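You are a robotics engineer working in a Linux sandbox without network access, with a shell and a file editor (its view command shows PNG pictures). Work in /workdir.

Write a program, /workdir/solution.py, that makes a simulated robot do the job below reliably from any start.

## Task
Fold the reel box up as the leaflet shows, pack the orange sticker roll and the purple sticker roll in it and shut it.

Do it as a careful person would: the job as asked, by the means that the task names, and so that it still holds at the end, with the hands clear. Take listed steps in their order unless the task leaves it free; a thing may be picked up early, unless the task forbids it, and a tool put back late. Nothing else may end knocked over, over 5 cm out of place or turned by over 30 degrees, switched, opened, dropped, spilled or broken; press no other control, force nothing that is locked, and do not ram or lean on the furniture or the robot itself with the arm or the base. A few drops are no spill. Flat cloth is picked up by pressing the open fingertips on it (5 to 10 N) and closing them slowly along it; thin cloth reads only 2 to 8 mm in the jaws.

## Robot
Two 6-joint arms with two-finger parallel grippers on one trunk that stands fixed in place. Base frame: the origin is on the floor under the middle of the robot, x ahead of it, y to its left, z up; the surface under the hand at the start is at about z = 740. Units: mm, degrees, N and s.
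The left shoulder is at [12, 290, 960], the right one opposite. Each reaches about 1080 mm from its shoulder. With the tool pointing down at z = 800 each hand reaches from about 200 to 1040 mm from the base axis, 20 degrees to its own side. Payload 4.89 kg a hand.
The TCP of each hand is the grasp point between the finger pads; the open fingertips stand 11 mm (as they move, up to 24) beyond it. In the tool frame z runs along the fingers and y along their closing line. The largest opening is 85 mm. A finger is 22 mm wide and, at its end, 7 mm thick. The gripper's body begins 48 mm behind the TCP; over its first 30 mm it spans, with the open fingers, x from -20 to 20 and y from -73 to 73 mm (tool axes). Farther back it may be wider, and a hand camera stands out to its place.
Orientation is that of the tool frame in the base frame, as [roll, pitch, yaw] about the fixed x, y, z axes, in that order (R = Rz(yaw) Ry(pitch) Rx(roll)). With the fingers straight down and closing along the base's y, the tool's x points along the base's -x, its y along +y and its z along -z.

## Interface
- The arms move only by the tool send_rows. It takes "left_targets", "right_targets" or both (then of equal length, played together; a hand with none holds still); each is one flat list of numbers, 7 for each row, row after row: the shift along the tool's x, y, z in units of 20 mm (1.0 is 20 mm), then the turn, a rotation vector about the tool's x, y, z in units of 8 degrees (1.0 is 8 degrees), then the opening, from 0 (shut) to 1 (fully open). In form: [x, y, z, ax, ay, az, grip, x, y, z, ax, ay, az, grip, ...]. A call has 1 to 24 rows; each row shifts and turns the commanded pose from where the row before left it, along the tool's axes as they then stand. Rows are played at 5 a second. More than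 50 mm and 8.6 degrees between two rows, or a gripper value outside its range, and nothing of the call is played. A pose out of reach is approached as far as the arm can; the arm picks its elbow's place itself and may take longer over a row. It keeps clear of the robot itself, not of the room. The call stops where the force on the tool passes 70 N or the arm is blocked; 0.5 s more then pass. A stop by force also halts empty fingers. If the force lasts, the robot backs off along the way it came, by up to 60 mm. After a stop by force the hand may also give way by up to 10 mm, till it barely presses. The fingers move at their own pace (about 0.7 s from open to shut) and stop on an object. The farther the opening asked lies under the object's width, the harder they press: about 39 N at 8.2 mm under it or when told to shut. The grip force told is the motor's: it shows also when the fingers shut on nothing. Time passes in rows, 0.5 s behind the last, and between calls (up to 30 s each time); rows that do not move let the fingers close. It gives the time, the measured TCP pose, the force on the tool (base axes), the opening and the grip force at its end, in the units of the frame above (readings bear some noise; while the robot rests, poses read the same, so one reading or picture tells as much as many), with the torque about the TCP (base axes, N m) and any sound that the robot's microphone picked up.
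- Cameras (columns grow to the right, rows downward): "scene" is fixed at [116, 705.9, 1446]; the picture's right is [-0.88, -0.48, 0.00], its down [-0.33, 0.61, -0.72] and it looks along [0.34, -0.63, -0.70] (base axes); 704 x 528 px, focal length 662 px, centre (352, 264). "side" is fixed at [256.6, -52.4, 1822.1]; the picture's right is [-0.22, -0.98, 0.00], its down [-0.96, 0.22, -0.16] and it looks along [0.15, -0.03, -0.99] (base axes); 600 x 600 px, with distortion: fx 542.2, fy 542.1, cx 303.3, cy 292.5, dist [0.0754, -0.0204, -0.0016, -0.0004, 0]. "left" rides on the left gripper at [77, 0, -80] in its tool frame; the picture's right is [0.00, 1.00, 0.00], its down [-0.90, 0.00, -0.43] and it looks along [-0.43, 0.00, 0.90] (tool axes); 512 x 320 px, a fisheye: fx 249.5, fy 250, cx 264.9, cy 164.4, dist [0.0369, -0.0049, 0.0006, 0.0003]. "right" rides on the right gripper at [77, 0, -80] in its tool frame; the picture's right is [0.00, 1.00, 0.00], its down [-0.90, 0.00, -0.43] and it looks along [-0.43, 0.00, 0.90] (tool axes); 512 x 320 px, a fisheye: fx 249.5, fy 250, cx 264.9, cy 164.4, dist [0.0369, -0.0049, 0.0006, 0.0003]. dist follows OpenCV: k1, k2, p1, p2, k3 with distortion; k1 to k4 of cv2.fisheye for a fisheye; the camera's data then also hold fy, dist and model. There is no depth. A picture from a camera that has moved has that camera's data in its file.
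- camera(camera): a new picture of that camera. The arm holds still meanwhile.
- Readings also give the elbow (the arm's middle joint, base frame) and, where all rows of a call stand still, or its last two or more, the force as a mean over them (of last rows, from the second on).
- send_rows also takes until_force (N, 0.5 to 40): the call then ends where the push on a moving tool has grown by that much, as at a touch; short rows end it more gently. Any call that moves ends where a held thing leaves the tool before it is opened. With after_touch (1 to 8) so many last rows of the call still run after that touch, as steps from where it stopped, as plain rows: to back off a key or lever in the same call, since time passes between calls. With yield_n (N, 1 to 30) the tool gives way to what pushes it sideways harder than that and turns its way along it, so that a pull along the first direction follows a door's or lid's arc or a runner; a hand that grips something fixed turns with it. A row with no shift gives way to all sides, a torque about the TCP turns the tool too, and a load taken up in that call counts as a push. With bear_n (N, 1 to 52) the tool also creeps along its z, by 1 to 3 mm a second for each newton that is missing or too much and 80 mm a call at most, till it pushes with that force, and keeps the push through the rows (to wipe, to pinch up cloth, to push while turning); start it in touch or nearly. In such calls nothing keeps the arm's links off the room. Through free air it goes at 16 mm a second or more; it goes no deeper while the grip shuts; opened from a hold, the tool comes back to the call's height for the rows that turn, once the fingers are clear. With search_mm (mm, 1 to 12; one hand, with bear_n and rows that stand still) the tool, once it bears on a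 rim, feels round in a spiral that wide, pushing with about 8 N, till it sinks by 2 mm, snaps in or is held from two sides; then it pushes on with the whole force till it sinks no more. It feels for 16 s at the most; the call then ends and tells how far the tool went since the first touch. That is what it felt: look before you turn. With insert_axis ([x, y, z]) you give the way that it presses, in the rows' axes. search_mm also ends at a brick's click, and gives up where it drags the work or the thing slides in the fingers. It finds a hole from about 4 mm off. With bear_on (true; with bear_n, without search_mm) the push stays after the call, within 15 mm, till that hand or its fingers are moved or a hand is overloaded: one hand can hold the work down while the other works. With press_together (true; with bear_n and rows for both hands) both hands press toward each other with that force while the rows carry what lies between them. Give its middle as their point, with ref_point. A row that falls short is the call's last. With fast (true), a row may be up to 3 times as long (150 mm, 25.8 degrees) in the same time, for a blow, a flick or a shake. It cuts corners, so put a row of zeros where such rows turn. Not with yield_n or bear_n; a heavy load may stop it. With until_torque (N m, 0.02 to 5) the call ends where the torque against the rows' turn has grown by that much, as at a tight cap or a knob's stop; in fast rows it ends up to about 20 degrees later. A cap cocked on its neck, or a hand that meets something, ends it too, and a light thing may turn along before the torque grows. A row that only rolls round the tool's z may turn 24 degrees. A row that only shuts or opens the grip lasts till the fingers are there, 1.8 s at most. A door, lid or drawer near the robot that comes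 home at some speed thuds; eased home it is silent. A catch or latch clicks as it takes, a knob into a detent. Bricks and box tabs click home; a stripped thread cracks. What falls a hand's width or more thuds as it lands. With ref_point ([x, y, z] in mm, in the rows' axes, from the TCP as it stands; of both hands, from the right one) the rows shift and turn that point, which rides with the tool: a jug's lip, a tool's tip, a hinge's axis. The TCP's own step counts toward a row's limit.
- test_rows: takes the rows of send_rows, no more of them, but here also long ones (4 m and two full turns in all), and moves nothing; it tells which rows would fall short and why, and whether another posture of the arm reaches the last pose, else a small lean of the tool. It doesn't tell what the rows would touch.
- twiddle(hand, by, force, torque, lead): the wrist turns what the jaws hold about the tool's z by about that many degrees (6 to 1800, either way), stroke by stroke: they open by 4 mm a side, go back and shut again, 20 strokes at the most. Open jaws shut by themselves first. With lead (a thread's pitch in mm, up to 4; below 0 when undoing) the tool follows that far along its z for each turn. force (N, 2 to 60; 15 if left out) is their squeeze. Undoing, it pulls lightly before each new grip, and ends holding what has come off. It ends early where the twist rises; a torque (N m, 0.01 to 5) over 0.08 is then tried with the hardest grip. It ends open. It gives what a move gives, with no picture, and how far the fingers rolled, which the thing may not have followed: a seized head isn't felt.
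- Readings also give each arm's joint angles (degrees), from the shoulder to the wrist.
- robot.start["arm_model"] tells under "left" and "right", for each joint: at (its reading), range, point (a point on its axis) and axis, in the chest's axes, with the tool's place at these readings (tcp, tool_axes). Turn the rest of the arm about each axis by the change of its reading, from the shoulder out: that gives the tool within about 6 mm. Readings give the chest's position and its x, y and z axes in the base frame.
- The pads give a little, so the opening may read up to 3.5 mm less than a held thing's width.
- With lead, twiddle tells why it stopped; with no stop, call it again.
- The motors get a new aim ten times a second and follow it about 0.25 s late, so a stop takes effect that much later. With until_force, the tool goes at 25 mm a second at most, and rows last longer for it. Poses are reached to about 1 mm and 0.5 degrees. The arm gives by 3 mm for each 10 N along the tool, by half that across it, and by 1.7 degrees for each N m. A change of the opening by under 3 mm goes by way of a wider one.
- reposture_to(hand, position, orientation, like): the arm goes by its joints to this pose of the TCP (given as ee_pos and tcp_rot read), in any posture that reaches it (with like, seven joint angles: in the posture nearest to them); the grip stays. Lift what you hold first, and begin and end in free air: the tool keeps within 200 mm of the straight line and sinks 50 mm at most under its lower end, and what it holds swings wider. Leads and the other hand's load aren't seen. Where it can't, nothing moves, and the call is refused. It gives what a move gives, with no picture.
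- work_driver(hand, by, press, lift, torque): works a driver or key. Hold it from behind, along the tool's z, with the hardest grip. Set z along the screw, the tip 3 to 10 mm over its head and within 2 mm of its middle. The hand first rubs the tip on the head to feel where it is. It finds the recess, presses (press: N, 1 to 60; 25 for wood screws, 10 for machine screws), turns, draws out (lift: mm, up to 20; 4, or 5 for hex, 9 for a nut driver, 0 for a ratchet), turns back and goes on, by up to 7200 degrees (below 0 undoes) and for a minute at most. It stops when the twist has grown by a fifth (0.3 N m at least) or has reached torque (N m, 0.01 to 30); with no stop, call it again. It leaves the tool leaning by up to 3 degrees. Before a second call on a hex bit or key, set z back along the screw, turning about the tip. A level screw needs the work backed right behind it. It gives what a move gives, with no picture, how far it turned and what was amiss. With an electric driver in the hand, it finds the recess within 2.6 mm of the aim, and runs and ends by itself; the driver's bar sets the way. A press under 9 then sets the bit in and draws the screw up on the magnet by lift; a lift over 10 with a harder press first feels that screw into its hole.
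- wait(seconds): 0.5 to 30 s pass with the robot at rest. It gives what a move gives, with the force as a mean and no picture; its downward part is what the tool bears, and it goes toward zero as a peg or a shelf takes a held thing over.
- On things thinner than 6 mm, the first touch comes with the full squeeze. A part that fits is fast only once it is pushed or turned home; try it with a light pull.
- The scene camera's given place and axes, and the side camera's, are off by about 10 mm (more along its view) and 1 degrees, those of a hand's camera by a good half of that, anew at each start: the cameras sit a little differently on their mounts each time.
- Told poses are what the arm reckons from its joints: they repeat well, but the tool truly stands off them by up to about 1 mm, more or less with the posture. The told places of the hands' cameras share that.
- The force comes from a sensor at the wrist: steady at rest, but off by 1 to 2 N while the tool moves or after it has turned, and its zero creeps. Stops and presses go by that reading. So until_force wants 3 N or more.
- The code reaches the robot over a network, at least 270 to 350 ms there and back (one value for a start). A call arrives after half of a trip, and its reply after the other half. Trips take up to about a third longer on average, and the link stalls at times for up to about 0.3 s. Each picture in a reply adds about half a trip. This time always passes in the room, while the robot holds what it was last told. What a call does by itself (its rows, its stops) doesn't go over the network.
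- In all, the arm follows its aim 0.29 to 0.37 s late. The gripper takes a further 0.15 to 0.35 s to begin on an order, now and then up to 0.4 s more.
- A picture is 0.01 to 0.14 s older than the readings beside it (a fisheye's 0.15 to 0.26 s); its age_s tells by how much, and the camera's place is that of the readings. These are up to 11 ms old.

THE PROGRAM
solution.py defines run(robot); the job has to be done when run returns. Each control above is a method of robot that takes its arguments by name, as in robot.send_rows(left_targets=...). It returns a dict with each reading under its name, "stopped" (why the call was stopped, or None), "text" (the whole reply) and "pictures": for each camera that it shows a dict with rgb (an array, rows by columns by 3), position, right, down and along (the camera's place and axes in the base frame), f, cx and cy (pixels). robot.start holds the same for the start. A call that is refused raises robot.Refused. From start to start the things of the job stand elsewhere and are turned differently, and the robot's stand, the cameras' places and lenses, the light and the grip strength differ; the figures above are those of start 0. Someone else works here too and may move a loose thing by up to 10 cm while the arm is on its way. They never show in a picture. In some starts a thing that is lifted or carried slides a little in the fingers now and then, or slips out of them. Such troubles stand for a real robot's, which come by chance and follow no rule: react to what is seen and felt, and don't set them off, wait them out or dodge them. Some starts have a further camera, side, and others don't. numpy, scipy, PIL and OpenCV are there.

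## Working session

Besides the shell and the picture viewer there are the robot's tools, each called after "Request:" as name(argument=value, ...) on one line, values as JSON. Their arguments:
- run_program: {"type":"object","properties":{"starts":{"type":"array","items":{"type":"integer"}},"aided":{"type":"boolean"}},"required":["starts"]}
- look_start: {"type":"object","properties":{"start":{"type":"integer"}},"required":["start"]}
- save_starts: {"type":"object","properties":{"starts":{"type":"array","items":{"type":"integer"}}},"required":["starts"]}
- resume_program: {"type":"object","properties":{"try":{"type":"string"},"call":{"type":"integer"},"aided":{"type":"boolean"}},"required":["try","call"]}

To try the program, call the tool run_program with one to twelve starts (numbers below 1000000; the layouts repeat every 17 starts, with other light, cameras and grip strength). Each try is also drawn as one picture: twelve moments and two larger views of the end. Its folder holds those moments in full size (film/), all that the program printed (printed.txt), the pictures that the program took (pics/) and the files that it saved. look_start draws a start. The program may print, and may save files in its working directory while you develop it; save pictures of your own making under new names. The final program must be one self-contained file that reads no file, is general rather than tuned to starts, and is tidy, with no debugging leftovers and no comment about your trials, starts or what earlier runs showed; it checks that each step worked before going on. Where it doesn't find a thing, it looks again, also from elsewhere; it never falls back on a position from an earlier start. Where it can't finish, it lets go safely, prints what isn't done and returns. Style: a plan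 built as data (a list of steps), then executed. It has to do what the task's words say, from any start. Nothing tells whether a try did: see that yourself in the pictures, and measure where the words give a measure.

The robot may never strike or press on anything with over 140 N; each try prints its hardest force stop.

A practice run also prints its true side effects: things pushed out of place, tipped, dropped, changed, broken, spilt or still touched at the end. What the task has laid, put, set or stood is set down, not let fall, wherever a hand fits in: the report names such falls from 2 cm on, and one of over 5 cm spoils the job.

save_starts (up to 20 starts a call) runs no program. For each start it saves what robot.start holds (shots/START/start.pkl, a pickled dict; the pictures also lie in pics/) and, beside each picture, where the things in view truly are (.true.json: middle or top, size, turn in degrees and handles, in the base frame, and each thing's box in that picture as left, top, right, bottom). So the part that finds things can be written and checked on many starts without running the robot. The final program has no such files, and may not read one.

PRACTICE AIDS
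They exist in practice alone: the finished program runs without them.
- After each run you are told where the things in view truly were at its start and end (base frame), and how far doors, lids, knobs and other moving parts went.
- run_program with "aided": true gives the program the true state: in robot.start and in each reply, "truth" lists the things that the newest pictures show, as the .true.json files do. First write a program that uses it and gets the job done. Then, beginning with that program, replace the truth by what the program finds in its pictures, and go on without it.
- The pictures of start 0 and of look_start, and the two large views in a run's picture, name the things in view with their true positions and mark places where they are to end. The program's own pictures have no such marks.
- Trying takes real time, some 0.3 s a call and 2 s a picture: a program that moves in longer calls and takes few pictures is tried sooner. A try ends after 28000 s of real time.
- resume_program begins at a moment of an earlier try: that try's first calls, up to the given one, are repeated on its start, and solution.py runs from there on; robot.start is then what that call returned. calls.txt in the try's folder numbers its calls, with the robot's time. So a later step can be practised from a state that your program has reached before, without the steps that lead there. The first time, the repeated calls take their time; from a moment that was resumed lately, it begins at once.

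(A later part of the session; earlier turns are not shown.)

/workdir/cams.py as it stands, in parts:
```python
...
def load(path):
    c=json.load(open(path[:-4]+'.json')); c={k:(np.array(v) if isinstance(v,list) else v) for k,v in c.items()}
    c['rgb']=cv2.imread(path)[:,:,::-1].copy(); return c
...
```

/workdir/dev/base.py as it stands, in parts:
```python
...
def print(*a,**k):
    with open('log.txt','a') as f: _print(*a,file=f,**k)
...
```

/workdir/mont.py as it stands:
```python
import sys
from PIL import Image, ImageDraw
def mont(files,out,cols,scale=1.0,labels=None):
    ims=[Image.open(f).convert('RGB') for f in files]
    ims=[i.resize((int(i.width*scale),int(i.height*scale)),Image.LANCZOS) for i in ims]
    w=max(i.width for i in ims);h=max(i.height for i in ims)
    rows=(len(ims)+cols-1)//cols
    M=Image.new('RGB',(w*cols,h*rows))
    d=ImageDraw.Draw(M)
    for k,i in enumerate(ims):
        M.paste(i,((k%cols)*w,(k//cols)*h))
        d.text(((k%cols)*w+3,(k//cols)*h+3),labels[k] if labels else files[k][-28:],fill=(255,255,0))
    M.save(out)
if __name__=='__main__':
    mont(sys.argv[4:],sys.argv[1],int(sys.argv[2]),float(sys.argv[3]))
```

```bash
cd /workdir && mkdir -p src && cat > src/a_core.py <<'E'
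"""Fold the reel box from its flat blank, pack two sticker rolls in it and shut it.

Lengths are in mm, angles in degrees, forces in N.  The box frame has its origin on
the table under the middle of the base panel: x points to the side away from the
robot, y toward the lid and z up.  The lid hand is the one on the lid's side, the
front hand the other.
"""
from collections import namedtuple

import cv2
import numpy as np
from scipy.optimize import least_squares
from scipy.spatial.transform import Rotation

TABLE = 740.0
HANDS = ("left", "right")
SHOULDER = {"left": np.array([60.0, 420.0]), "right": np.array([60.0, -420.0])}
DOWN, TO_ROBOT, TO_LID, TO_FRONT = (0, 0, -1), (-1, 0, 0), (0, 1, 0), (0, -1, 0)
FULL = 85.0
Pose = namedtuple("Pose", "place axes opening")


class Trouble(Exception):
    """A step has not gone as planned."""


def cs(angle):
    return np.cos(np.radians(angle)), np.sin(np.radians(angle))


def unit(vector):
    return np.asarray(vector, float) / np.linalg.norm(vector)


def turn(axis, angle):
    return Rotation.from_rotvec(unit(axis) * np.radians(angle)).as_matrix()


def tip_reach(opening):
    """How far the fingertips stand beyond the TCP at this opening."""
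    return np.sqrt(57.5 ** 2 - (opening / 2 - 5.7) ** 2) - 33


def tool_pose(tip, along=DOWN, camera_side=TO_ROBOT, opening=0.0):
    """The pose that puts the middle between the fingertips at tip (base frame)."""
    z = unit(along)
    x = unit(camera_side - z * np.dot(camera_side, z))
    return Pose(np.asarray(tip, float) - z * tip_reach(opening),
                np.column_stack([x, np.cross(z, x), z]), opening)


# ------------------------------------------------------------------------- arms

class Arms:
    """Plays absolute poses as the robot's relative rows and keeps its readings."""

    def __init__(self, robot):
        self.robot = robot
        self.reading = robot.start
        self.aim = {hand: self.measured(hand, min(self.width(hand), FULL)) for hand in HANDS}

    def measured(self, hand, opening):
        axes = Rotation.from_euler("xyz", self.reading[hand + "_tcp_rot"], degrees=True)
        return Pose(np.array(self.reading[hand + "_ee_pos"], float), axes.as_matrix(), opening)

    def width(self, hand):
        return self.reading[hand + "_grip_width"]

    def force(self, hand):
        return np.array(self.reading[hand + "_force"], float)

    def tip(self, hand):
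        pose = self.measured(hand, self.width(hand))
        return pose.place + pose.axes[:, 2] * tip_reach(pose.opening)

    def adopt(self, hand):
        """Count further rows from where the hand is measured to be."""
        self.aim[hand] = self.measured(hand, self.aim[hand].opening)

    def wait(self, seconds):
        self.reading = self.robot.wait(seconds=seconds)

    def picture(self, camera):
        self.reading = self.robot.camera(camera=camera)
        return self.reading["pictures"][camera]

    def rows(self, paths, step, swing):
        """The rows that take the hands through their poses in time with each other."""
        rows, last = {hand: [] for hand in paths}, dict(self.aim)
        for i in range(max(map(len, paths.values()))):
            goal = {hand: path[min(i, len(path) - 1)] for hand, path in paths.items()}
            shift = {hand: goal[hand].place - last[hand].place for hand in paths}
            spin = {hand: Rotation.from_matrix(last[hand].axes.T @ goal[hand].axes).as_rotvec()
                    for hand in paths}
            count = int(np.ceil(max(max(np.linalg.norm(shift[hand]) / step,
                                        np.degrees(np.linalg.norm(spin[hand])) / swing, 1)
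                                    for hand in paths) - 1e-6))
            for hand in paths:
                for k in range(count):
                    axes = last[hand].axes @ Rotation.from_rotvec(spin[hand] * k / count).as_matrix()
                    rows[hand].append([*(axes.T @ shift[hand] / count / 20),
                                       *(np.degrees(spin[hand]) / count / 8),
                                       goal[hand].opening / FULL])
            last = goal
        return rows, last

    def move(self, paths, step=40, swing=8, **options):
        """Play the paths; tell whether a touch that was asked for has ended them."""
        rows, last = self.rows(paths, step, swing)
        for i in range(0, len(rows[next(iter(rows))]), 24):
            targets = {hand + "_targets": np.ravel(rows[hand][i:i + 24]).tolist() for hand in rows}
            self.reading = self.robot.send_rows(**targets, **options)
            why = self.reading["stopped"]
            if why:
                for hand in HANDS:
                    self.aim[hand] = self.measured(hand, last.get(hand, self.aim[hand]).opening)
                if "until_force" in options and "limit" not in why:
                    return True
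                raise Trouble(why)
        self.aim.update({hand: last[hand] for hand in paths})
        return False

    def travel(self, paths):
        """Move through free air and make sure that the hands have arrived."""
        for _ in range(3):
            self.move(paths)
            paths = {hand: path[-1:] for hand, path in paths.items() if self.astray(hand)}
            if not paths:
                return
            for hand in paths:
                self.adopt(hand)
        raise Trouble("a hand cannot reach its place")

    def astray(self, hand):
        now, aim = self.measured(hand, 0), self.aim[hand]
        return (np.linalg.norm(now.place - aim.place) > 3
                or Rotation.from_matrix(now.axes.T @ aim.axes).magnitude() > 0.03)
E
cat > dev/d1.py <<'E'
import json
def run(robot):
    A=Arms(robot); L=[]
    def snap(h):
        p=A.picture(h); A.adopt(h); L.append(dict(h=h,pos=A.reading[h+'_ee_pos'],rot=A.reading[h+'_tcp_rot'],cam=list(map(float,p['position']))))
    b=[a for a in robot.start['truth'] if a['name']=='reel box'][0]
    A.travel({h:[Pose(A.aim[h].place*[1,1,0]+[0,0,1140],A.aim[h].axes,FULL)] for h in HANDS})
    for x in (650,360):
        A.travel({h:[tool_pose((x,y,TABLE+380),opening=FULL)] for h,y in (('left',260),('right',-160))})
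        for h in HANDS: snap(h)
    R=turn((0,0,1),b['yaw']); c=np.array(b['centre'],float)+R@[0,60,0]; c[2]=TABLE
    for h,o in (('right','left'),('left','right')):
        park=tool_pose((480,c[1]+(400 if o=='left' else -400),TABLE+330),opening=FULL)
        A.travel({o:[park]})
        for az,ht,lean in ((180,300,0),(105,300,0),(180,200,10),(255,300,0)):
            X=np.array([*cs(az),0]); z=np.array(DOWN)+X*np.tan(np.radians(lean))
            A.travel({h:[tool_pose(c+[0,0,ht],z,X,FULL)]}); snap(h)
    json.dump(L,open('poses.json','w'))
E
cat src/a_core.py dev/d1.py > solution.py
```

```text
(no output)
```

Request:
run_program(starts=[0,4,6,8,11], aided=true)

```text
start 0: the program crashed; ended at 5 s after 3 calls; force stops 0; side effects: none; picture: runs/030_start0/film.png
truly, at the start (base frame, mm): reel box middle [329.0, 63.0, 741.0], turned -17.0 degrees; sticker roll middle [436.0, -152.0, 750.0], turned -94.0 degrees; reel box inside top [329.0, 65.0, 743.0], turned -17.0 degrees; sticker roll middle [472.0, -287.0, 750.0], turned -150.0 degrees; leaflet middle [707.0, 197.0, 873.0], turned -108.0 degrees; reel box right back ear middle [452.0, 134.0, 741.0], turned to 0.0 degrees (shut 90.0, open 0.0); reel box right side middle [423.0, 35.0, 741.0], turned to -0.0 degrees (shut 90.0, open 0.0); reel box right lid wing middle [471.0, 234.0, 741.0], turned to 0.0 degrees (shut 90.0, open 0.0); reel box back wall middle [358.0, 162.0, 741.0], turned to -0.0 degrees (shut 90.0, open 0.0); reel box right front ear middle [393.0, -65.0, 741.0], turned to -0.0 degrees (shut 90.0, open 0.0); reel box lid middle [386.0, 256.0, 741.0], turned to 0.0 degrees (shut 90.0, open 0.0); reel box front wall middle [299.0, -36.0, 741.0], turned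 to -0.0 degrees (shut 90.0, open 0.0); reel box lid flap middle [413.0, 346.0, 741.0], turned to 0.0 degrees (shut 90.0, open 0.0); reel box left back ear middle [264.0, 190.0, 741.0], turned to 0.0 degrees (shut 90.0, open 0.0); reel box wall top middle [292.0, -62.0, 741.0], turned to -0.0 degrees (shut 90.0, open 0.0); reel box left lid wing middle [303.0, 284.0, 741.0], turned to 0.0 degrees (shut 90.0, open 0.0)
truly, at the end (base frame, mm): reel box middle [329.0, 63.0, 741.0], turned -17.0 degrees; sticker roll middle [436.0, -152.0, 750.0], turned -94.0 degrees; reel box inside top [329.0, 65.0, 743.0], turned -17.0 degrees; sticker roll middle [472.0, -287.0, 750.0], turned -150.0 degrees; leaflet middle [707.0, 197.0, 873.0], turned -108.0 degrees; reel box right lid wing middle [471.0, 234.0, 741.0], turned to 0.0 degrees (shut 90.0, open 0.0)
truly, parts that move: reel box right back ear turns from 90 (shut) to 0 (open) degrees: 0 at the start, 0 to 0 on the way, 0 at the end; reel box right side turns from 90 (shut) to 0 (open) degrees: -0 at the start, -0 to -0 on the way, -0 at the end; reel box right lid wing turns from 90 (shut) to 0 (open) degrees: 0 at the start, 0 to 0 on the way, 0 at the end; reel box back wall turns from 90 (shut) to 0 (open) degrees: -0 at the start, -0 to -0 on the way, -0 at the end; reel box right front ear turns from 90 (shut) to 0 (open) degrees: -0 at the start, -0 to -0 on the way, -0 at the end; reel box lid turns from 90 (shut) to 0 (open) degrees: 0 at the start, 0 to 0 on the way, 0 at the end; reel box front wall turns from 90 (shut) to 0 (open) degrees: -0 at the start, -0 to -0 on the way, -0 at the end; reel box lid flap turns from 90 (shut) to 0 (open) degrees: 0 at the start, 0 to 0 on the way, 0 at the end
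Traceback (most recent call last):
  File "solution.py", line 147, in run
    for h in HANDS: snap(h)
                    ~~~~^^^
  File "solution.py", line 142, in snap
    p=A.picture(h); A.adopt(h); L.append(dict(h=h,pos=A.reading[h+'_ee_pos'],rot=A.reading[h+'_tcp_rot'],cam=list(map(float,p['position']))))
                    ~~~~~~~^^^
  File "solution.py", line 78, in adopt
    self.aim[hand] = self.measured(hand, self.aim[hand].opening)
                     ~~~~~~~~~~~~~^^^^^^^^^^^^^^^^^^^^^^^^^^^^^^
  File "solution.py", line 63, in measured
    axes = Rotation.from_euler("xyz", self.reading[hand + "_tcp_rot"], degrees=True)
                                      ~~~~~~~~~~~~^^^^^^^^^^^^^^^^^^^
KeyError: 'left_tcp_rot'

start 4: the program crashed; ended at 4 s after 3 calls; force stops 0; side effects: none; picture: runs/030_start4/film.png
truly, at the start (base frame, mm): reel box middle [730.0, 169.0, 741.0], turned -62.0 degrees; sticker roll middle [498.0, -54.0, 750.0], turned 141.0 degrees; reel box inside top [731.0, 170.0, 743.0], turned -62.0 degrees; sticker roll middle [636.0, -109.0, 750.0], turned 105.0 degrees; reel box left side middle [683.0, 256.0, 741.0], turned to -0.0 degrees (shut 90.0, open 0.0); reel box left front ear middle [591.0, 205.0, 741.0], turned to -0.0 degrees (shut 90.0, open 0.0); reel box left back ear middle [773.0, 304.0, 741.0], turned to 0.0 degrees (shut 90.0, open 0.0); reel box front wall middle [639.0, 120.0, 741.0], turned to -0.0 degrees (shut 90.0, open 0.0); reel box wall top middle [615.0, 107.0, 741.0], turned to -0.0 degrees (shut 90.0, open 0.0); reel box inner wall middle [591.0, 94.0, 741.0], turned to 0.0 degrees (shut 90.0, open 0.0); reel box back wall middle [821.0, 218.0, 741.0], turned to -0.0 degrees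 (shut 90.0, open 0.0); reel box left lid wing middle [868.0, 344.0, 741.0], turned to 0.0 degrees (shut 90.0, open 0.0); reel box right side middle [777.0, 83.0, 741.0], turned to -0.0 degrees (shut 90.0, open 0.0); reel box right front ear middle [684.0, 33.0, 741.0], turned to -0.0 degrees (shut 90.0, open 0.0); reel box lid middle [907.0, 265.0, 741.0], turned to 0.0 degrees (shut 90.0, open 0.0); reel box right back ear middle [867.0, 132.0, 741.0], turned to 0.0 degrees (shut 90.0, open 0.0)
truly, at the end (base frame, mm): reel box middle [730.0, 169.0, 741.0], turned -62.0 degrees; sticker roll middle [498.0, -54.0, 750.0], turned 141.0 degrees; reel box inside top [731.0, 170.0, 743.0], turned -62.0 degrees; sticker roll middle [636.0, -109.0, 750.0], turned 105.0 degrees; reel box left side middle [683.0, 256.0, 741.0], turned to -0.0 degrees (shut 90.0, open 0.0); reel box left front ear middle [591.0, 205.0, 741.0], turned to -0.0 degrees (shut 90.0, open 0.0); reel box left back ear middle [773.0, 304.0, 741.0], turned to 0.0 degrees (shut 90.0, open 0.0); reel box front wall middle [639.0, 120.0, 741.0], turned to -0.0 degrees (shut 90.0, open 0.0); reel box wall top middle [615.0, 107.0, 741.0], turned to -0.0 degrees (shut 90.0, open 0.0); reel box back wall middle [821.0, 218.0, 741.0], turned to -0.0 degrees (shut 90.0, open 0.0); reel box inner wall middle [591.0, 94.0, 741.0], turned to 0.0 degrees (shut 90.0, open 0.0); reel box right front ear middle [684.0, 33.0, 741.0], turned to -0.0 degrees (shut 90.0, open 0.0); reel box right side middle [777.0, 83.0, 741.0], turned to -0.0 degrees (shut 90.0, open 0.0)
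truly, parts that move: reel box left side turns from 90 (shut) to 0 (open) degrees: -0 at the start, -0 to -0 on the way, -0 at the end; reel box left front ear turns from 90 (shut) to 0 (open) degrees: -0 at the start, -0 to -0 on the way, -0 at the end; reel box left back ear turns from 90 (shut) to 0 (open) degrees: 0 at the start, 0 to 0 on the way, 0 at the end; reel box front wall turns from 90 (shut) to 0 (open) degrees: -0 at the start, -0 to -0 on the way, -0 at the end; reel box wall top turns from 90 (shut) to 0 (open) degrees: -0 at the start, -0 to -0 on the way, -0 at the end; reel box inner wall turns from 90 (shut) to 0 (open) degrees: 0 at the start, 0 to 0 on the way, 0 at the end; reel box back wall turns from 90 (shut) to 0 (open) degrees: -0 at the start, -0 to -0 on the way, -0 at the end; reel box left lid wing turns from 90 (shut) to 0 (open) degrees: 0 at the start, 0 to 0 on the way, 0 at the end
Traceback (most recent call last):
  File "solution.py", line 147, in run
    for h in HANDS: snap(h)
                    ~~~~^^^
  File "solution.py", line 142, in snap
    p=A.picture(h); A.adopt(h); L.append(dict(h=h,pos=A.reading[h+'_ee_pos'],rot=A.reading[h+'_tcp_rot'],cam=list(map(float,p['position']))))
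                    ~~~~~~~^^^
  File "solution.py", line 78, in adopt
    self.aim[hand] = self.measured(hand, self.aim[hand].opening)
                     ~~~~~~~~~~~~~^^^^^^^^^^^^^^^^^^^^^^^^^^^^^^
  File "solution.py", line 63, in measured
    axes = Rotation.from_euler("xyz", self.reading[hand + "_tcp_rot"], degrees=True)
                                      ~~~~~~~~~~~~^^^^^^^^^^^^^^^^^^^
KeyError: 'left_tcp_rot'

start 6: the program crashed; ended at 4 s after 3 calls; force stops 0; side effects: none; picture: runs/030_start6/film.png
truly, at the start (base frame, mm): reel box middle [727.0, 91.0, 741.0], turned -169.0 degrees; sticker roll middle [533.0, 25.0, 750.0], turned 76.0 degrees; reel box inside top [727.0, 90.0, 743.0], turned -169.0 degrees; sticker roll middle [595.0, -106.0, 750.0], turned 57.0 degrees; reel box inner wall middle [698.0, 246.0, 741.0], turned to 0.0 degrees (shut 90.0, open 0.0); reel box wall top middle [703.0, 220.0, 741.0], turned to -0.0 degrees (shut 90.0, open 0.0); reel box lid flap middle [781.0, -198.0, 741.0], turned to 0.0 degrees (shut 90.0, open 0.0); reel box front wall middle [708.0, 193.0, 741.0], turned to -0.0 degrees (shut 90.0, open 0.0); reel box right lid wing middle [678.0, -126.0, 741.0], turned to 0.0 degrees (shut 90.0, open 0.0); reel box right front ear middle [611.0, 177.0, 741.0], turned to -0.0 degrees (shut 90.0, open 0.0); reel box left front ear middle [804.0, 213.0, 741.0], turned to -0.0 degrees (shut 90.0, open 0.0); reel box lid middle [764.0, -106.0, 741.0], turned to 0.0 degrees (shut 90.0, open 0.0); reel box right back ear middle [650.0, -28.0, 741.0], turned to 0.0 degrees (shut 90.0, open 0.0); reel box left lid wing middle [851.0, -93.0, 741.0], turned to 0.0 degrees (shut 90.0, open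 0.0); reel box right side middle [630.0, 73.0, 741.0], turned to -0.0 degrees (shut 90.0, open 0.0); reel box left side middle [823.0, 110.0, 741.0], turned to -0.0 degrees (shut 90.0, open 0.0)
truly, at the end (base frame, mm): reel box middle [727.0, 91.0, 741.0], turned -169.0 degrees; sticker roll middle [533.0, 25.0, 750.0], turned 76.0 degrees; reel box inside top [727.0, 90.0, 743.0], turned -169.0 degrees; sticker roll middle [595.0, -106.0, 750.0], turned 57.0 degrees; reel box right lid wing middle [678.0, -126.0, 741.0], turned to 0.0 degrees (shut 90.0, open 0.0); reel box inner wall middle [698.0, 246.0, 741.0], turned to 0.0 degrees (shut 90.0, open 0.0); reel box wall top middle [703.0, 220.0, 741.0], turned to -0.0 degrees (shut 90.0, open 0.0); reel box front wall middle [708.0, 193.0, 741.0], turned to -0.0 degrees (shut 90.0, open 0.0); reel box right front ear middle [611.0, 177.0, 741.0], turned to -0.0 degrees (shut 90.0, open 0.0); reel box lid middle [764.0, -106.0, 741.0], turned to 0.0 degrees (shut 90.0, open 0.0); reel box right back ear middle [650.0, -28.0, 741.0], turned to 0.0 degrees (shut 90.0, open 0.0); reel box lid flap middle [781.0, -198.0, 741.0], turned to 0.0 degrees (shut 90.0, open 0.0); reel box left front ear middle [804.0, 213.0, 741.0], turned to -0.0 degrees (shut 90.0, open 0.0); reel box back wall middle [746.0, -10.0, 741.0], turned to -0.0 degrees (shut 90.0, open 0.0); reel box right side middle [630.0, 73.0, 741.0], turned to -0.0 degrees (shut 90.0, open 0.0); reel box left lid wing middle [851.0, -93.0, 741.0], turned to 0.0 degrees (shut 90.0, open 0.0)
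truly, parts that move: reel box inner wall turns from 90 (shut) to 0 (open) degrees: 0 at the start, 0 to 0 on the way, 0 at the end; reel box wall top turns from 90 (shut) to 0 (open) degrees: -0 at the start, -0 to -0 on the way, -0 at the end; reel box lid flap turns from 90 (shut) to 0 (open) degrees: 0 at the start, 0 to 0 on the way, 0 at the end; reel box front wall turns from 90 (shut) to 0 (open) degrees: -0 at the start, -0 to -0 on the way, -0 at the end; reel box right lid wing turns from 90 (shut) to 0 (open) degrees: 0 at the start, 0 to 0 on the way, 0 at the end; reel box right front ear turns from 90 (shut) to 0 (open) degrees: -0 at the start, -0 to -0 on the way, -0 at the end; reel box left front ear turns from 90 (shut) to 0 (open) degrees: -0 at the start, -0 to -0 on the way, -0 at the end; reel box lid turns from 90 (shut) to 0 (open) degrees: 0 at the start, 0 to 0 on the way, 0 at the end
Traceback (most recent call last):
  File "solution.py", line 147, in run
    for h in HANDS: snap(h)
                    ~~~~^^^
  File "solution.py", line 142, in snap
    p=A.picture(h); A.adopt(h); L.append(dict(h=h,pos=A.reading[h+'_ee_pos'],rot=A.reading[h+'_tcp_rot'],cam=list(map(float,p['position']))))
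                    ~~~~~~~^^^
  File "solution.py", line 78, in adopt
    self.aim[hand] = self.measured(hand, self.aim[hand].opening)
                     ~~~~~~~~~~~~~^^^^^^^^^^^^^^^^^^^^^^^^^^^^^^
  File "solution.py", line 63, in measured
    axes = Rotation.from_euler("xyz", self.reading[hand + "_tcp_rot"], degrees=True)
                                      ~~~~~~~~~~~~^^^^^^^^^^^^^^^^^^^
KeyError: 'left_tcp_rot'

start 8: the program crashed; ended at 6 s after 3 calls; force stops 0; side effects: none; picture: runs/030_start8/film.png
truly, at the start (base frame, mm): reel box middle [511.0, 233.0, 741.0], turned -12.0 degrees; sticker roll middle [359.0, 5.0, 750.0], turned -58.0 degrees; reel box inside top [511.0, 235.0, 743.0], turned -12.0 degrees; sticker roll middle [681.0, -52.0, 750.0], turned -68.0 degrees; reel box left lid wing middle [468.0, 451.0, 741.0], turned to 0.0 degrees (shut 90.0, open 0.0); reel box lid middle [553.0, 430.0, 741.0], turned to 0.0 degrees (shut 90.0, open 0.0); reel box left back ear middle [437.0, 354.0, 741.0], turned to 0.0 degrees (shut 90.0, open 0.0); reel box back wall middle [533.0, 334.0, 741.0], turned to -0.0 degrees (shut 90.0, open 0.0); reel box lid flap middle [573.0, 521.0, 741.0], turned to 0.0 degrees (shut 90.0, open 0.0); reel box right lid wing middle [640.0, 414.0, 741.0], turned to 0.0 degrees (shut 90.0, open 0.0); reel box right back ear middle [628.0, 313.0, 741.0], turned to 0.0 degrees (shut 90.0, open 0.0); reel box left side middle [415.0, 254.0, 741.0], turned to -0.0 degrees (shut 90.0, open 0.0); reel box right side middle [607.0, 212.0, 741.0], turned to -0.0 degrees (shut 90.0, open 0.0); reel box inner wall middle [478.0, 79.0, 741.0], turned to 0.0 degrees (shut 90.0, open 0.0); reel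 box right front ear middle [585.0, 110.0, 741.0], turned to -0.0 degrees (shut 90.0, open 0.0); reel box left front ear middle [393.0, 151.0, 741.0], turned to -0.0 degrees (shut 90.0, open 0.0)
truly, at the end (base frame, mm): reel box middle [511.0, 233.0, 741.0], turned -12.0 degrees; sticker roll middle [359.0, 5.0, 750.0], turned -58.0 degrees; reel box inside top [511.0, 235.0, 743.0], turned -12.0 degrees; sticker roll middle [681.0, -52.0, 750.0], turned -68.0 degrees; leaflet middle [806.0, 226.0, 873.0], turned -75.0 degrees; reel box right back ear middle [628.0, 313.0, 741.0], turned to 0.0 degrees (shut 90.0, open 0.0); reel box right side middle [607.0, 212.0, 741.0], turned to -0.0 degrees (shut 90.0, open 0.0); reel box back wall middle [533.0, 334.0, 741.0], turned to -0.0 degrees (shut 90.0, open 0.0); reel box right lid wing middle [640.0, 414.0, 741.0], turned to 0.0 degrees (shut 90.0, open 0.0); reel box right front ear middle [585.0, 110.0, 741.0], turned to -0.0 degrees (shut 90.0, open 0.0); reel box lid middle [553.0, 430.0, 741.0], turned to 0.0 degrees (shut 90.0, open 0.0); reel box front wall middle [489.0, 132.0, 741.0], turned to -0.0 degrees (shut 90.0, open 0.0)
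truly, parts that move: reel box left lid wing turns from 90 (shut) to 0 (open) degrees: 0 at the start, 0 to 0 on the way, 0 at the end; reel box lid turns from 90 (shut) to 0 (open) degrees: 0 at the start, 0 to 0 on the way, 0 at the end; reel box left back ear turns from 90 (shut) to 0 (open) degrees: 0 at the start, 0 to 0 on the way, 0 at the end; reel box back wall turns from 90 (shut) to 0 (open) degrees: -0 at the start, -0 to -0 on the way, -0 at the end; reel box lid flap turns from 90 (shut) to 0 (open) degrees: 0 at the start, 0 to 0 on the way, 0 at the end; reel box right lid wing turns from 90 (shut) to 0 (open) degrees: 0 at the start, 0 to 0 on the way, 0 at the end; reel box right back ear turns from 90 (shut) to 0 (open) degrees: 0 at the start, 0 to 0 on the way, 0 at the end; reel box left side turns from 90 (shut) to 0 (open) degrees: -0 at the start, -0 to -0 on the way, -0 at the end
Traceback (most recent call last):
  File "solution.py", line 147, in run
    for h in HANDS: snap(h)
                    ~~~~^^^
  File "solution.py", line 142, in snap
    p=A.picture(h); A.adopt(h); L.append(dict(h=h,pos=A.reading[h+'_ee_pos'],rot=A.reading[h+'_tcp_rot'],cam=list(map(float,p['position']))))
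                    ~~~~~~~^^^
  File "solution.py", line 78, in adopt
    self.aim[hand] = self.measured(hand, self.aim[hand].opening)
                     ~~~~~~~~~~~~~^^^^^^^^^^^^^^^^^^^^^^^^^^^^^^
  File "solution.py", line 63, in measured
    axes = Rotation.from_euler("xyz", self.reading[hand + "_tcp_rot"], degrees=True)
                                      ~~~~~~~~~~~~^^^^^^^^^^^^^^^^^^^
KeyError: 'left_tcp_rot'

start 11: the program crashed; ended at 4 s after 3 calls; force stops 0; side effects: none; picture: runs/030_start11/film.png
truly, at the start (base frame, mm): reel box middle [397.0, 118.0, 741.0], turned -9.0 degrees; sticker roll middle [419.0, -134.0, 750.0], turned 21.0 degrees; reel box inside top [397.0, 119.0, 743.0], turned -9.0 degrees; sticker roll middle [613.0, -18.0, 750.0], turned 22.0 degrees; leaflet middle [705.0, 260.0, 873.0], turned -100.0 degrees; reel box right lid wing middle [517.0, 305.0, 741.0], turned to 0.0 degrees (shut 90.0, open 0.0); reel box lid flap middle [445.0, 408.0, 741.0], turned to 0.0 degrees (shut 90.0, open 0.0); reel box right back ear middle [510.0, 203.0, 741.0], turned to 0.0 degrees (shut 90.0, open 0.0); reel box lid middle [430.0, 316.0, 741.0], turned to 0.0 degrees (shut 90.0, open 0.0); reel box back wall middle [414.0, 219.0, 741.0], turned to -0.0 degrees (shut 90.0, open 0.0); reel box right front ear middle [476.0, -2.0, 741.0], turned to -0.0 degrees (shut 90.0, open 0.0); reel box right side middle [494.0, 101.0, 741.0], turned to -0.0 degrees (shut 90.0, open 0.0); reel box left lid wing middle [344.0, 334.0, 741.0], turned to 0.0 degrees (shut 90.0, open 0.0); reel box inner wall middle [371.0, -38.0, 741.0], turned to 0.0 degrees (shut 90.0, open 0.0); reel box wall top middle [375.0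, -11.0, 741.0], turned to -0.0 degrees (shut 90.0, open 0.0)
truly, at the end (base frame, mm): reel box middle [397.0, 118.0, 741.0], turned -9.0 degrees; sticker roll middle [419.0, -134.0, 750.0], turned 21.0 degrees; reel box inside top [397.0, 119.0, 743.0], turned -9.0 degrees; sticker roll middle [613.0, -18.0, 750.0], turned 22.0 degrees; leaflet middle [705.0, 260.0, 873.0], turned -100.0 degrees; reel box right lid wing middle [517.0, 305.0, 741.0], turned to 0.0 degrees (shut 90.0, open 0.0); reel box right back ear middle [510.0, 203.0, 741.0], turned to 0.0 degrees (shut 90.0, open 0.0); reel box right side middle [494.0, 101.0, 741.0], turned to -0.0 degrees (shut 90.0, open 0.0)
truly, parts that move: reel box right lid wing turns from 90 (shut) to 0 (open) degrees: 0 at the start, 0 to 0 on the way, 0 at the end; reel box lid flap turns from 90 (shut) to 0 (open) degrees: 0 at the start, 0 to 0 on the way, 0 at the end; reel box right back ear turns from 90 (shut) to 0 (open) degrees: 0 at the start, 0 to 0 on the way, 0 at the end; reel box lid turns from 90 (shut) to 0 (open) degrees: 0 at the start, 0 to 0 on the way, 0 at the end; reel box back wall turns from 90 (shut) to 0 (open) degrees: -0 at the start, -0 to -0 on the way, -0 at the end; reel box right front ear turns from 90 (shut) to 0 (open) degrees: -0 at the start, -0 to -0 on the way, -0 at the end; reel box right side turns from 90 (shut) to 0 (open) degrees: -0 at the start, -0 to -0 on the way, -0 at the end; reel box left lid wing turns from 90 (shut) to 0 (open) degrees: 0 at the start, 0 to 0 on the way, 0 at the end
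Traceback (most recent call last):
  File "solution.py", line 147, in run
    for h in HANDS: snap(h)
                    ~~~~^^^
  File "solution.py", line 142, in snap
    p=A.picture(h); A.adopt(h); L.append(dict(h=h,pos=A.reading[h+'_ee_pos'],rot=A.reading[h+'_tcp_rot'],cam=list(map(float,p['position']))))
                    ~~~~~~~^^^
  File "solution.py", line 78, in adopt
    self.aim[hand] = self.measured(hand, self.aim[hand].opening)
                     ~~~~~~~~~~~~~^^^^^^^^^^^^^^^^^^^^^^^^^^^^^^
  File "solution.py", line 63, in measured
    axes = Rotation.from_euler("xyz", self.reading[hand + "_tcp_rot"], degrees=True)
                                      ~~~~~~~~~~~~^^^^^^^^^^^^^^^^^^^
KeyError: 'left_tcp_rot'
```

```bash
cd /workdir && python3 - <<'E'
s=open('src/a_core.py').read()
s=s.replace('''        self.reading = self.robot.camera(camera=camera)
        return self.reading["pictures"][camera]''','''        self.wait(0.5)
        return self.robot.camera(camera=camera)["pictures"][camera]''')
open('src/a_core.py','w').write(s)
E
rm -rf runs/030*; cat src/a_core.py dev/d1.py > solution.py
```

```text
(no output)
```

Request:
run_program(starts=[11], aided=true)

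```text
start 11: the program ran to its end; ended at 58 s after 37 calls; force stops 0; side effects: none; picture: runs/031_start11/film.png
truly, at the start (base frame, mm): reel box middle [397.0, 118.0, 741.0], turned -9.0 degrees; sticker roll middle [419.0, -134.0, 750.0], turned 21.0 degrees; reel box inside top [397.0, 119.0, 743.0], turned -9.0 degrees; sticker roll middle [613.0, -18.0, 750.0], turned 22.0 degrees; leaflet middle [705.0, 260.0, 873.0], turned -100.0 degrees; reel box right lid wing middle [517.0, 305.0, 741.0], turned to 0.0 degrees (shut 90.0, open 0.0); reel box lid flap middle [445.0, 408.0, 741.0], turned to 0.0 degrees (shut 90.0, open 0.0); reel box right back ear middle [510.0, 203.0, 741.0], turned to 0.0 degrees (shut 90.0, open 0.0); reel box lid middle [430.0, 316.0, 741.0], turned to 0.0 degrees (shut 90.0, open 0.0); reel box back wall middle [414.0, 219.0, 741.0], turned to -0.0 degrees (shut 90.0, open 0.0); reel box right front ear middle [476.0, -2.0, 741.0], turned to -0.0 degrees (shut 90.0, open 0.0); reel box right side middle [494.0, 101.0, 741.0], turned to -0.0 degrees (shut 90.0, open 0.0); reel box left lid wing middle [344.0, 334.0, 741.0], turned to 0.0 degrees (shut 90.0, open 0.0); reel box inner wall middle [371.0, -38.0, 741.0], turned to 0.0 degrees (shut 90.0, open 0.0); reel box wall top middle [375.0, -11.0, 741.0], turned to -0.0 degrees (shut 90.0, open 0.0)
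truly, at the end (base frame, mm): reel box middle [397.0, 118.0, 741.0], turned -9.0 degrees; sticker roll middle [419.0, -134.0, 750.0], turned 21.0 degrees; reel box inside top [397.0, 119.0, 743.0], turned -9.0 degrees; sticker roll middle [613.0, -18.0, 750.0], turned 22.0 degrees; reel box back wall middle [414.0, 219.0, 741.0], turned to -0.0 degrees (shut 90.0, open 0.0); reel box left back ear middle [317.0, 235.0, 741.0], turned to 0.0 degrees (shut 90.0, open 0.0); reel box right back ear middle [510.0, 203.0, 741.0], turned to 0.0 degrees (shut 90.0, open 0.0); reel box left side middle [300.0, 134.0, 741.0], turned to -0.0 degrees (shut 90.0, open 0.0); reel box right side middle [494.0, 101.0, 741.0], turned to -0.0 degrees (shut 90.0, open 0.0); reel box lid middle [430.0, 316.0, 741.0], turned to 0.0 degrees (shut 90.0, open 0.0); reel box front wall middle [380.0, 16.0, 741.0], turned to -0.0 degrees (shut 90.0, open 0.0); reel box left lid wing middle [344.0, 334.0, 741.0], turned to 0.0 degrees (shut 90.0, open 0.0); reel box right lid wing middle [517.0, 305.0, 741.0], turned to 0.0 degrees (shut 90.0, open 0.0); reel box wall top middle [375.0, -11.0, 741.0], turned to -0.0 degrees (shut 90.0, open 0.0); reel box left front ear middle [283.0, 30.0, 741.0], turned to -0.0 degrees (shut 90.0, open 0.0); reel box right front ear middle [476.0, -2.0, 741.0], turned to -0.0 degrees (shut 90.0, open 0.0)
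truly, parts that move: reel box right lid wing turns from 90 (shut) to 0 (open) degrees: 0 at the start, 0 to 0 on the way, 0 at the end; reel box lid flap turns from 90 (shut) to 0 (open) degrees: 0 at the start, 0 to 0 on the way, 0 at the end; reel box right back ear turns from 90 (shut) to 0 (open) degrees: 0 at the start, 0 to 0 on the way, 0 at the end; reel box lid turns from 90 (shut) to 0 (open) degrees: 0 at the start, 0 to 0 on the way, 0 at the end; reel box back wall turns from 90 (shut) to 0 (open) degrees: -0 at the start, -0 to -0 on the way, -0 at the end; reel box right front ear turns from 90 (shut) to 0 (open) degrees: -0 at the start, -0 to -0 on the way, -0 at the end; reel box right side turns from 90 (shut) to 0 (open) degrees: -0 at the start, -0 to -0 on the way, -0 at the end; reel box left lid wing turns from 90 (shut) to 0 (open) degrees: 0 at the start, 0 to 0 on the way, 0 at the end
```

```bash
cd /workdir && d=$(ls -d runs/* | tail -1); ls $d/pics | head -30; python3 mont.py /tmp/m.png 3 1 $(ls $d/pics/*.png | grep -v /000_); python3 - <<E
import json,numpy as np
from scipy.spatial.transform import Rotation as Rot
for e in json.load(open('$d/poses.json')):
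    R=Rot.from_euler('xyz',e['rot'],degrees=True).as_matrix(); print(e['h'],(R.T@(np.array(e['cam'])-e['pos'])).round(1),e['pos'])
E
```

```text
000_left.json
000_left.png
000_right.json
000_right.png
000_scene.json
000_scene.png
000_side.json
000_side.png
004_left.json
004_left.png
007_right.json
007_right.png
010_left.json
010_left.png
013_right.json
013_right.png
018_right.json
018_right.png
022_right.json
022_right.png
025_right.json
025_right.png
029_right.json
029_right.png
034_left.json
034_left.png
038_left.json
038_left.png
042_left.json
042_left.png
left [ 76.7   0.1 -80.6] [650.0, 260.0, 1131.5]
right [ 77.4  -0.2 -79.9] [649.4, -159.8, 1130.9]
left [ 76.1   0.1 -80.9] [360.3, 260.2, 1131.1]
right [ 77.3   0.1 -80.1] [360.4, -159.9, 1131.7]
right [ 77.8   0.  -79.8] [406.1, 178.1, 1050.6]
right [ 77.3  -0.5 -80.1] [406.5, 176.6, 1051.4]
right [ 77.3   0.2 -79.8] [408.3, 176.4, 951.8]
right [ 76.8   0.3 -79.9] [406.8, 177.7, 1050.8]
left [ 76.6  -0.1 -81. ] [406.1, 176.5, 1052.1]
left [ 76.8   0.6 -80.8] [406.5, 176.9, 1051.4]
left [ 76.8  -0.3 -80.7] [408.9, 177.9, 950.6]
left [ 77.   -0.5 -81. ] [406.5, 177.6, 1051.8]
```

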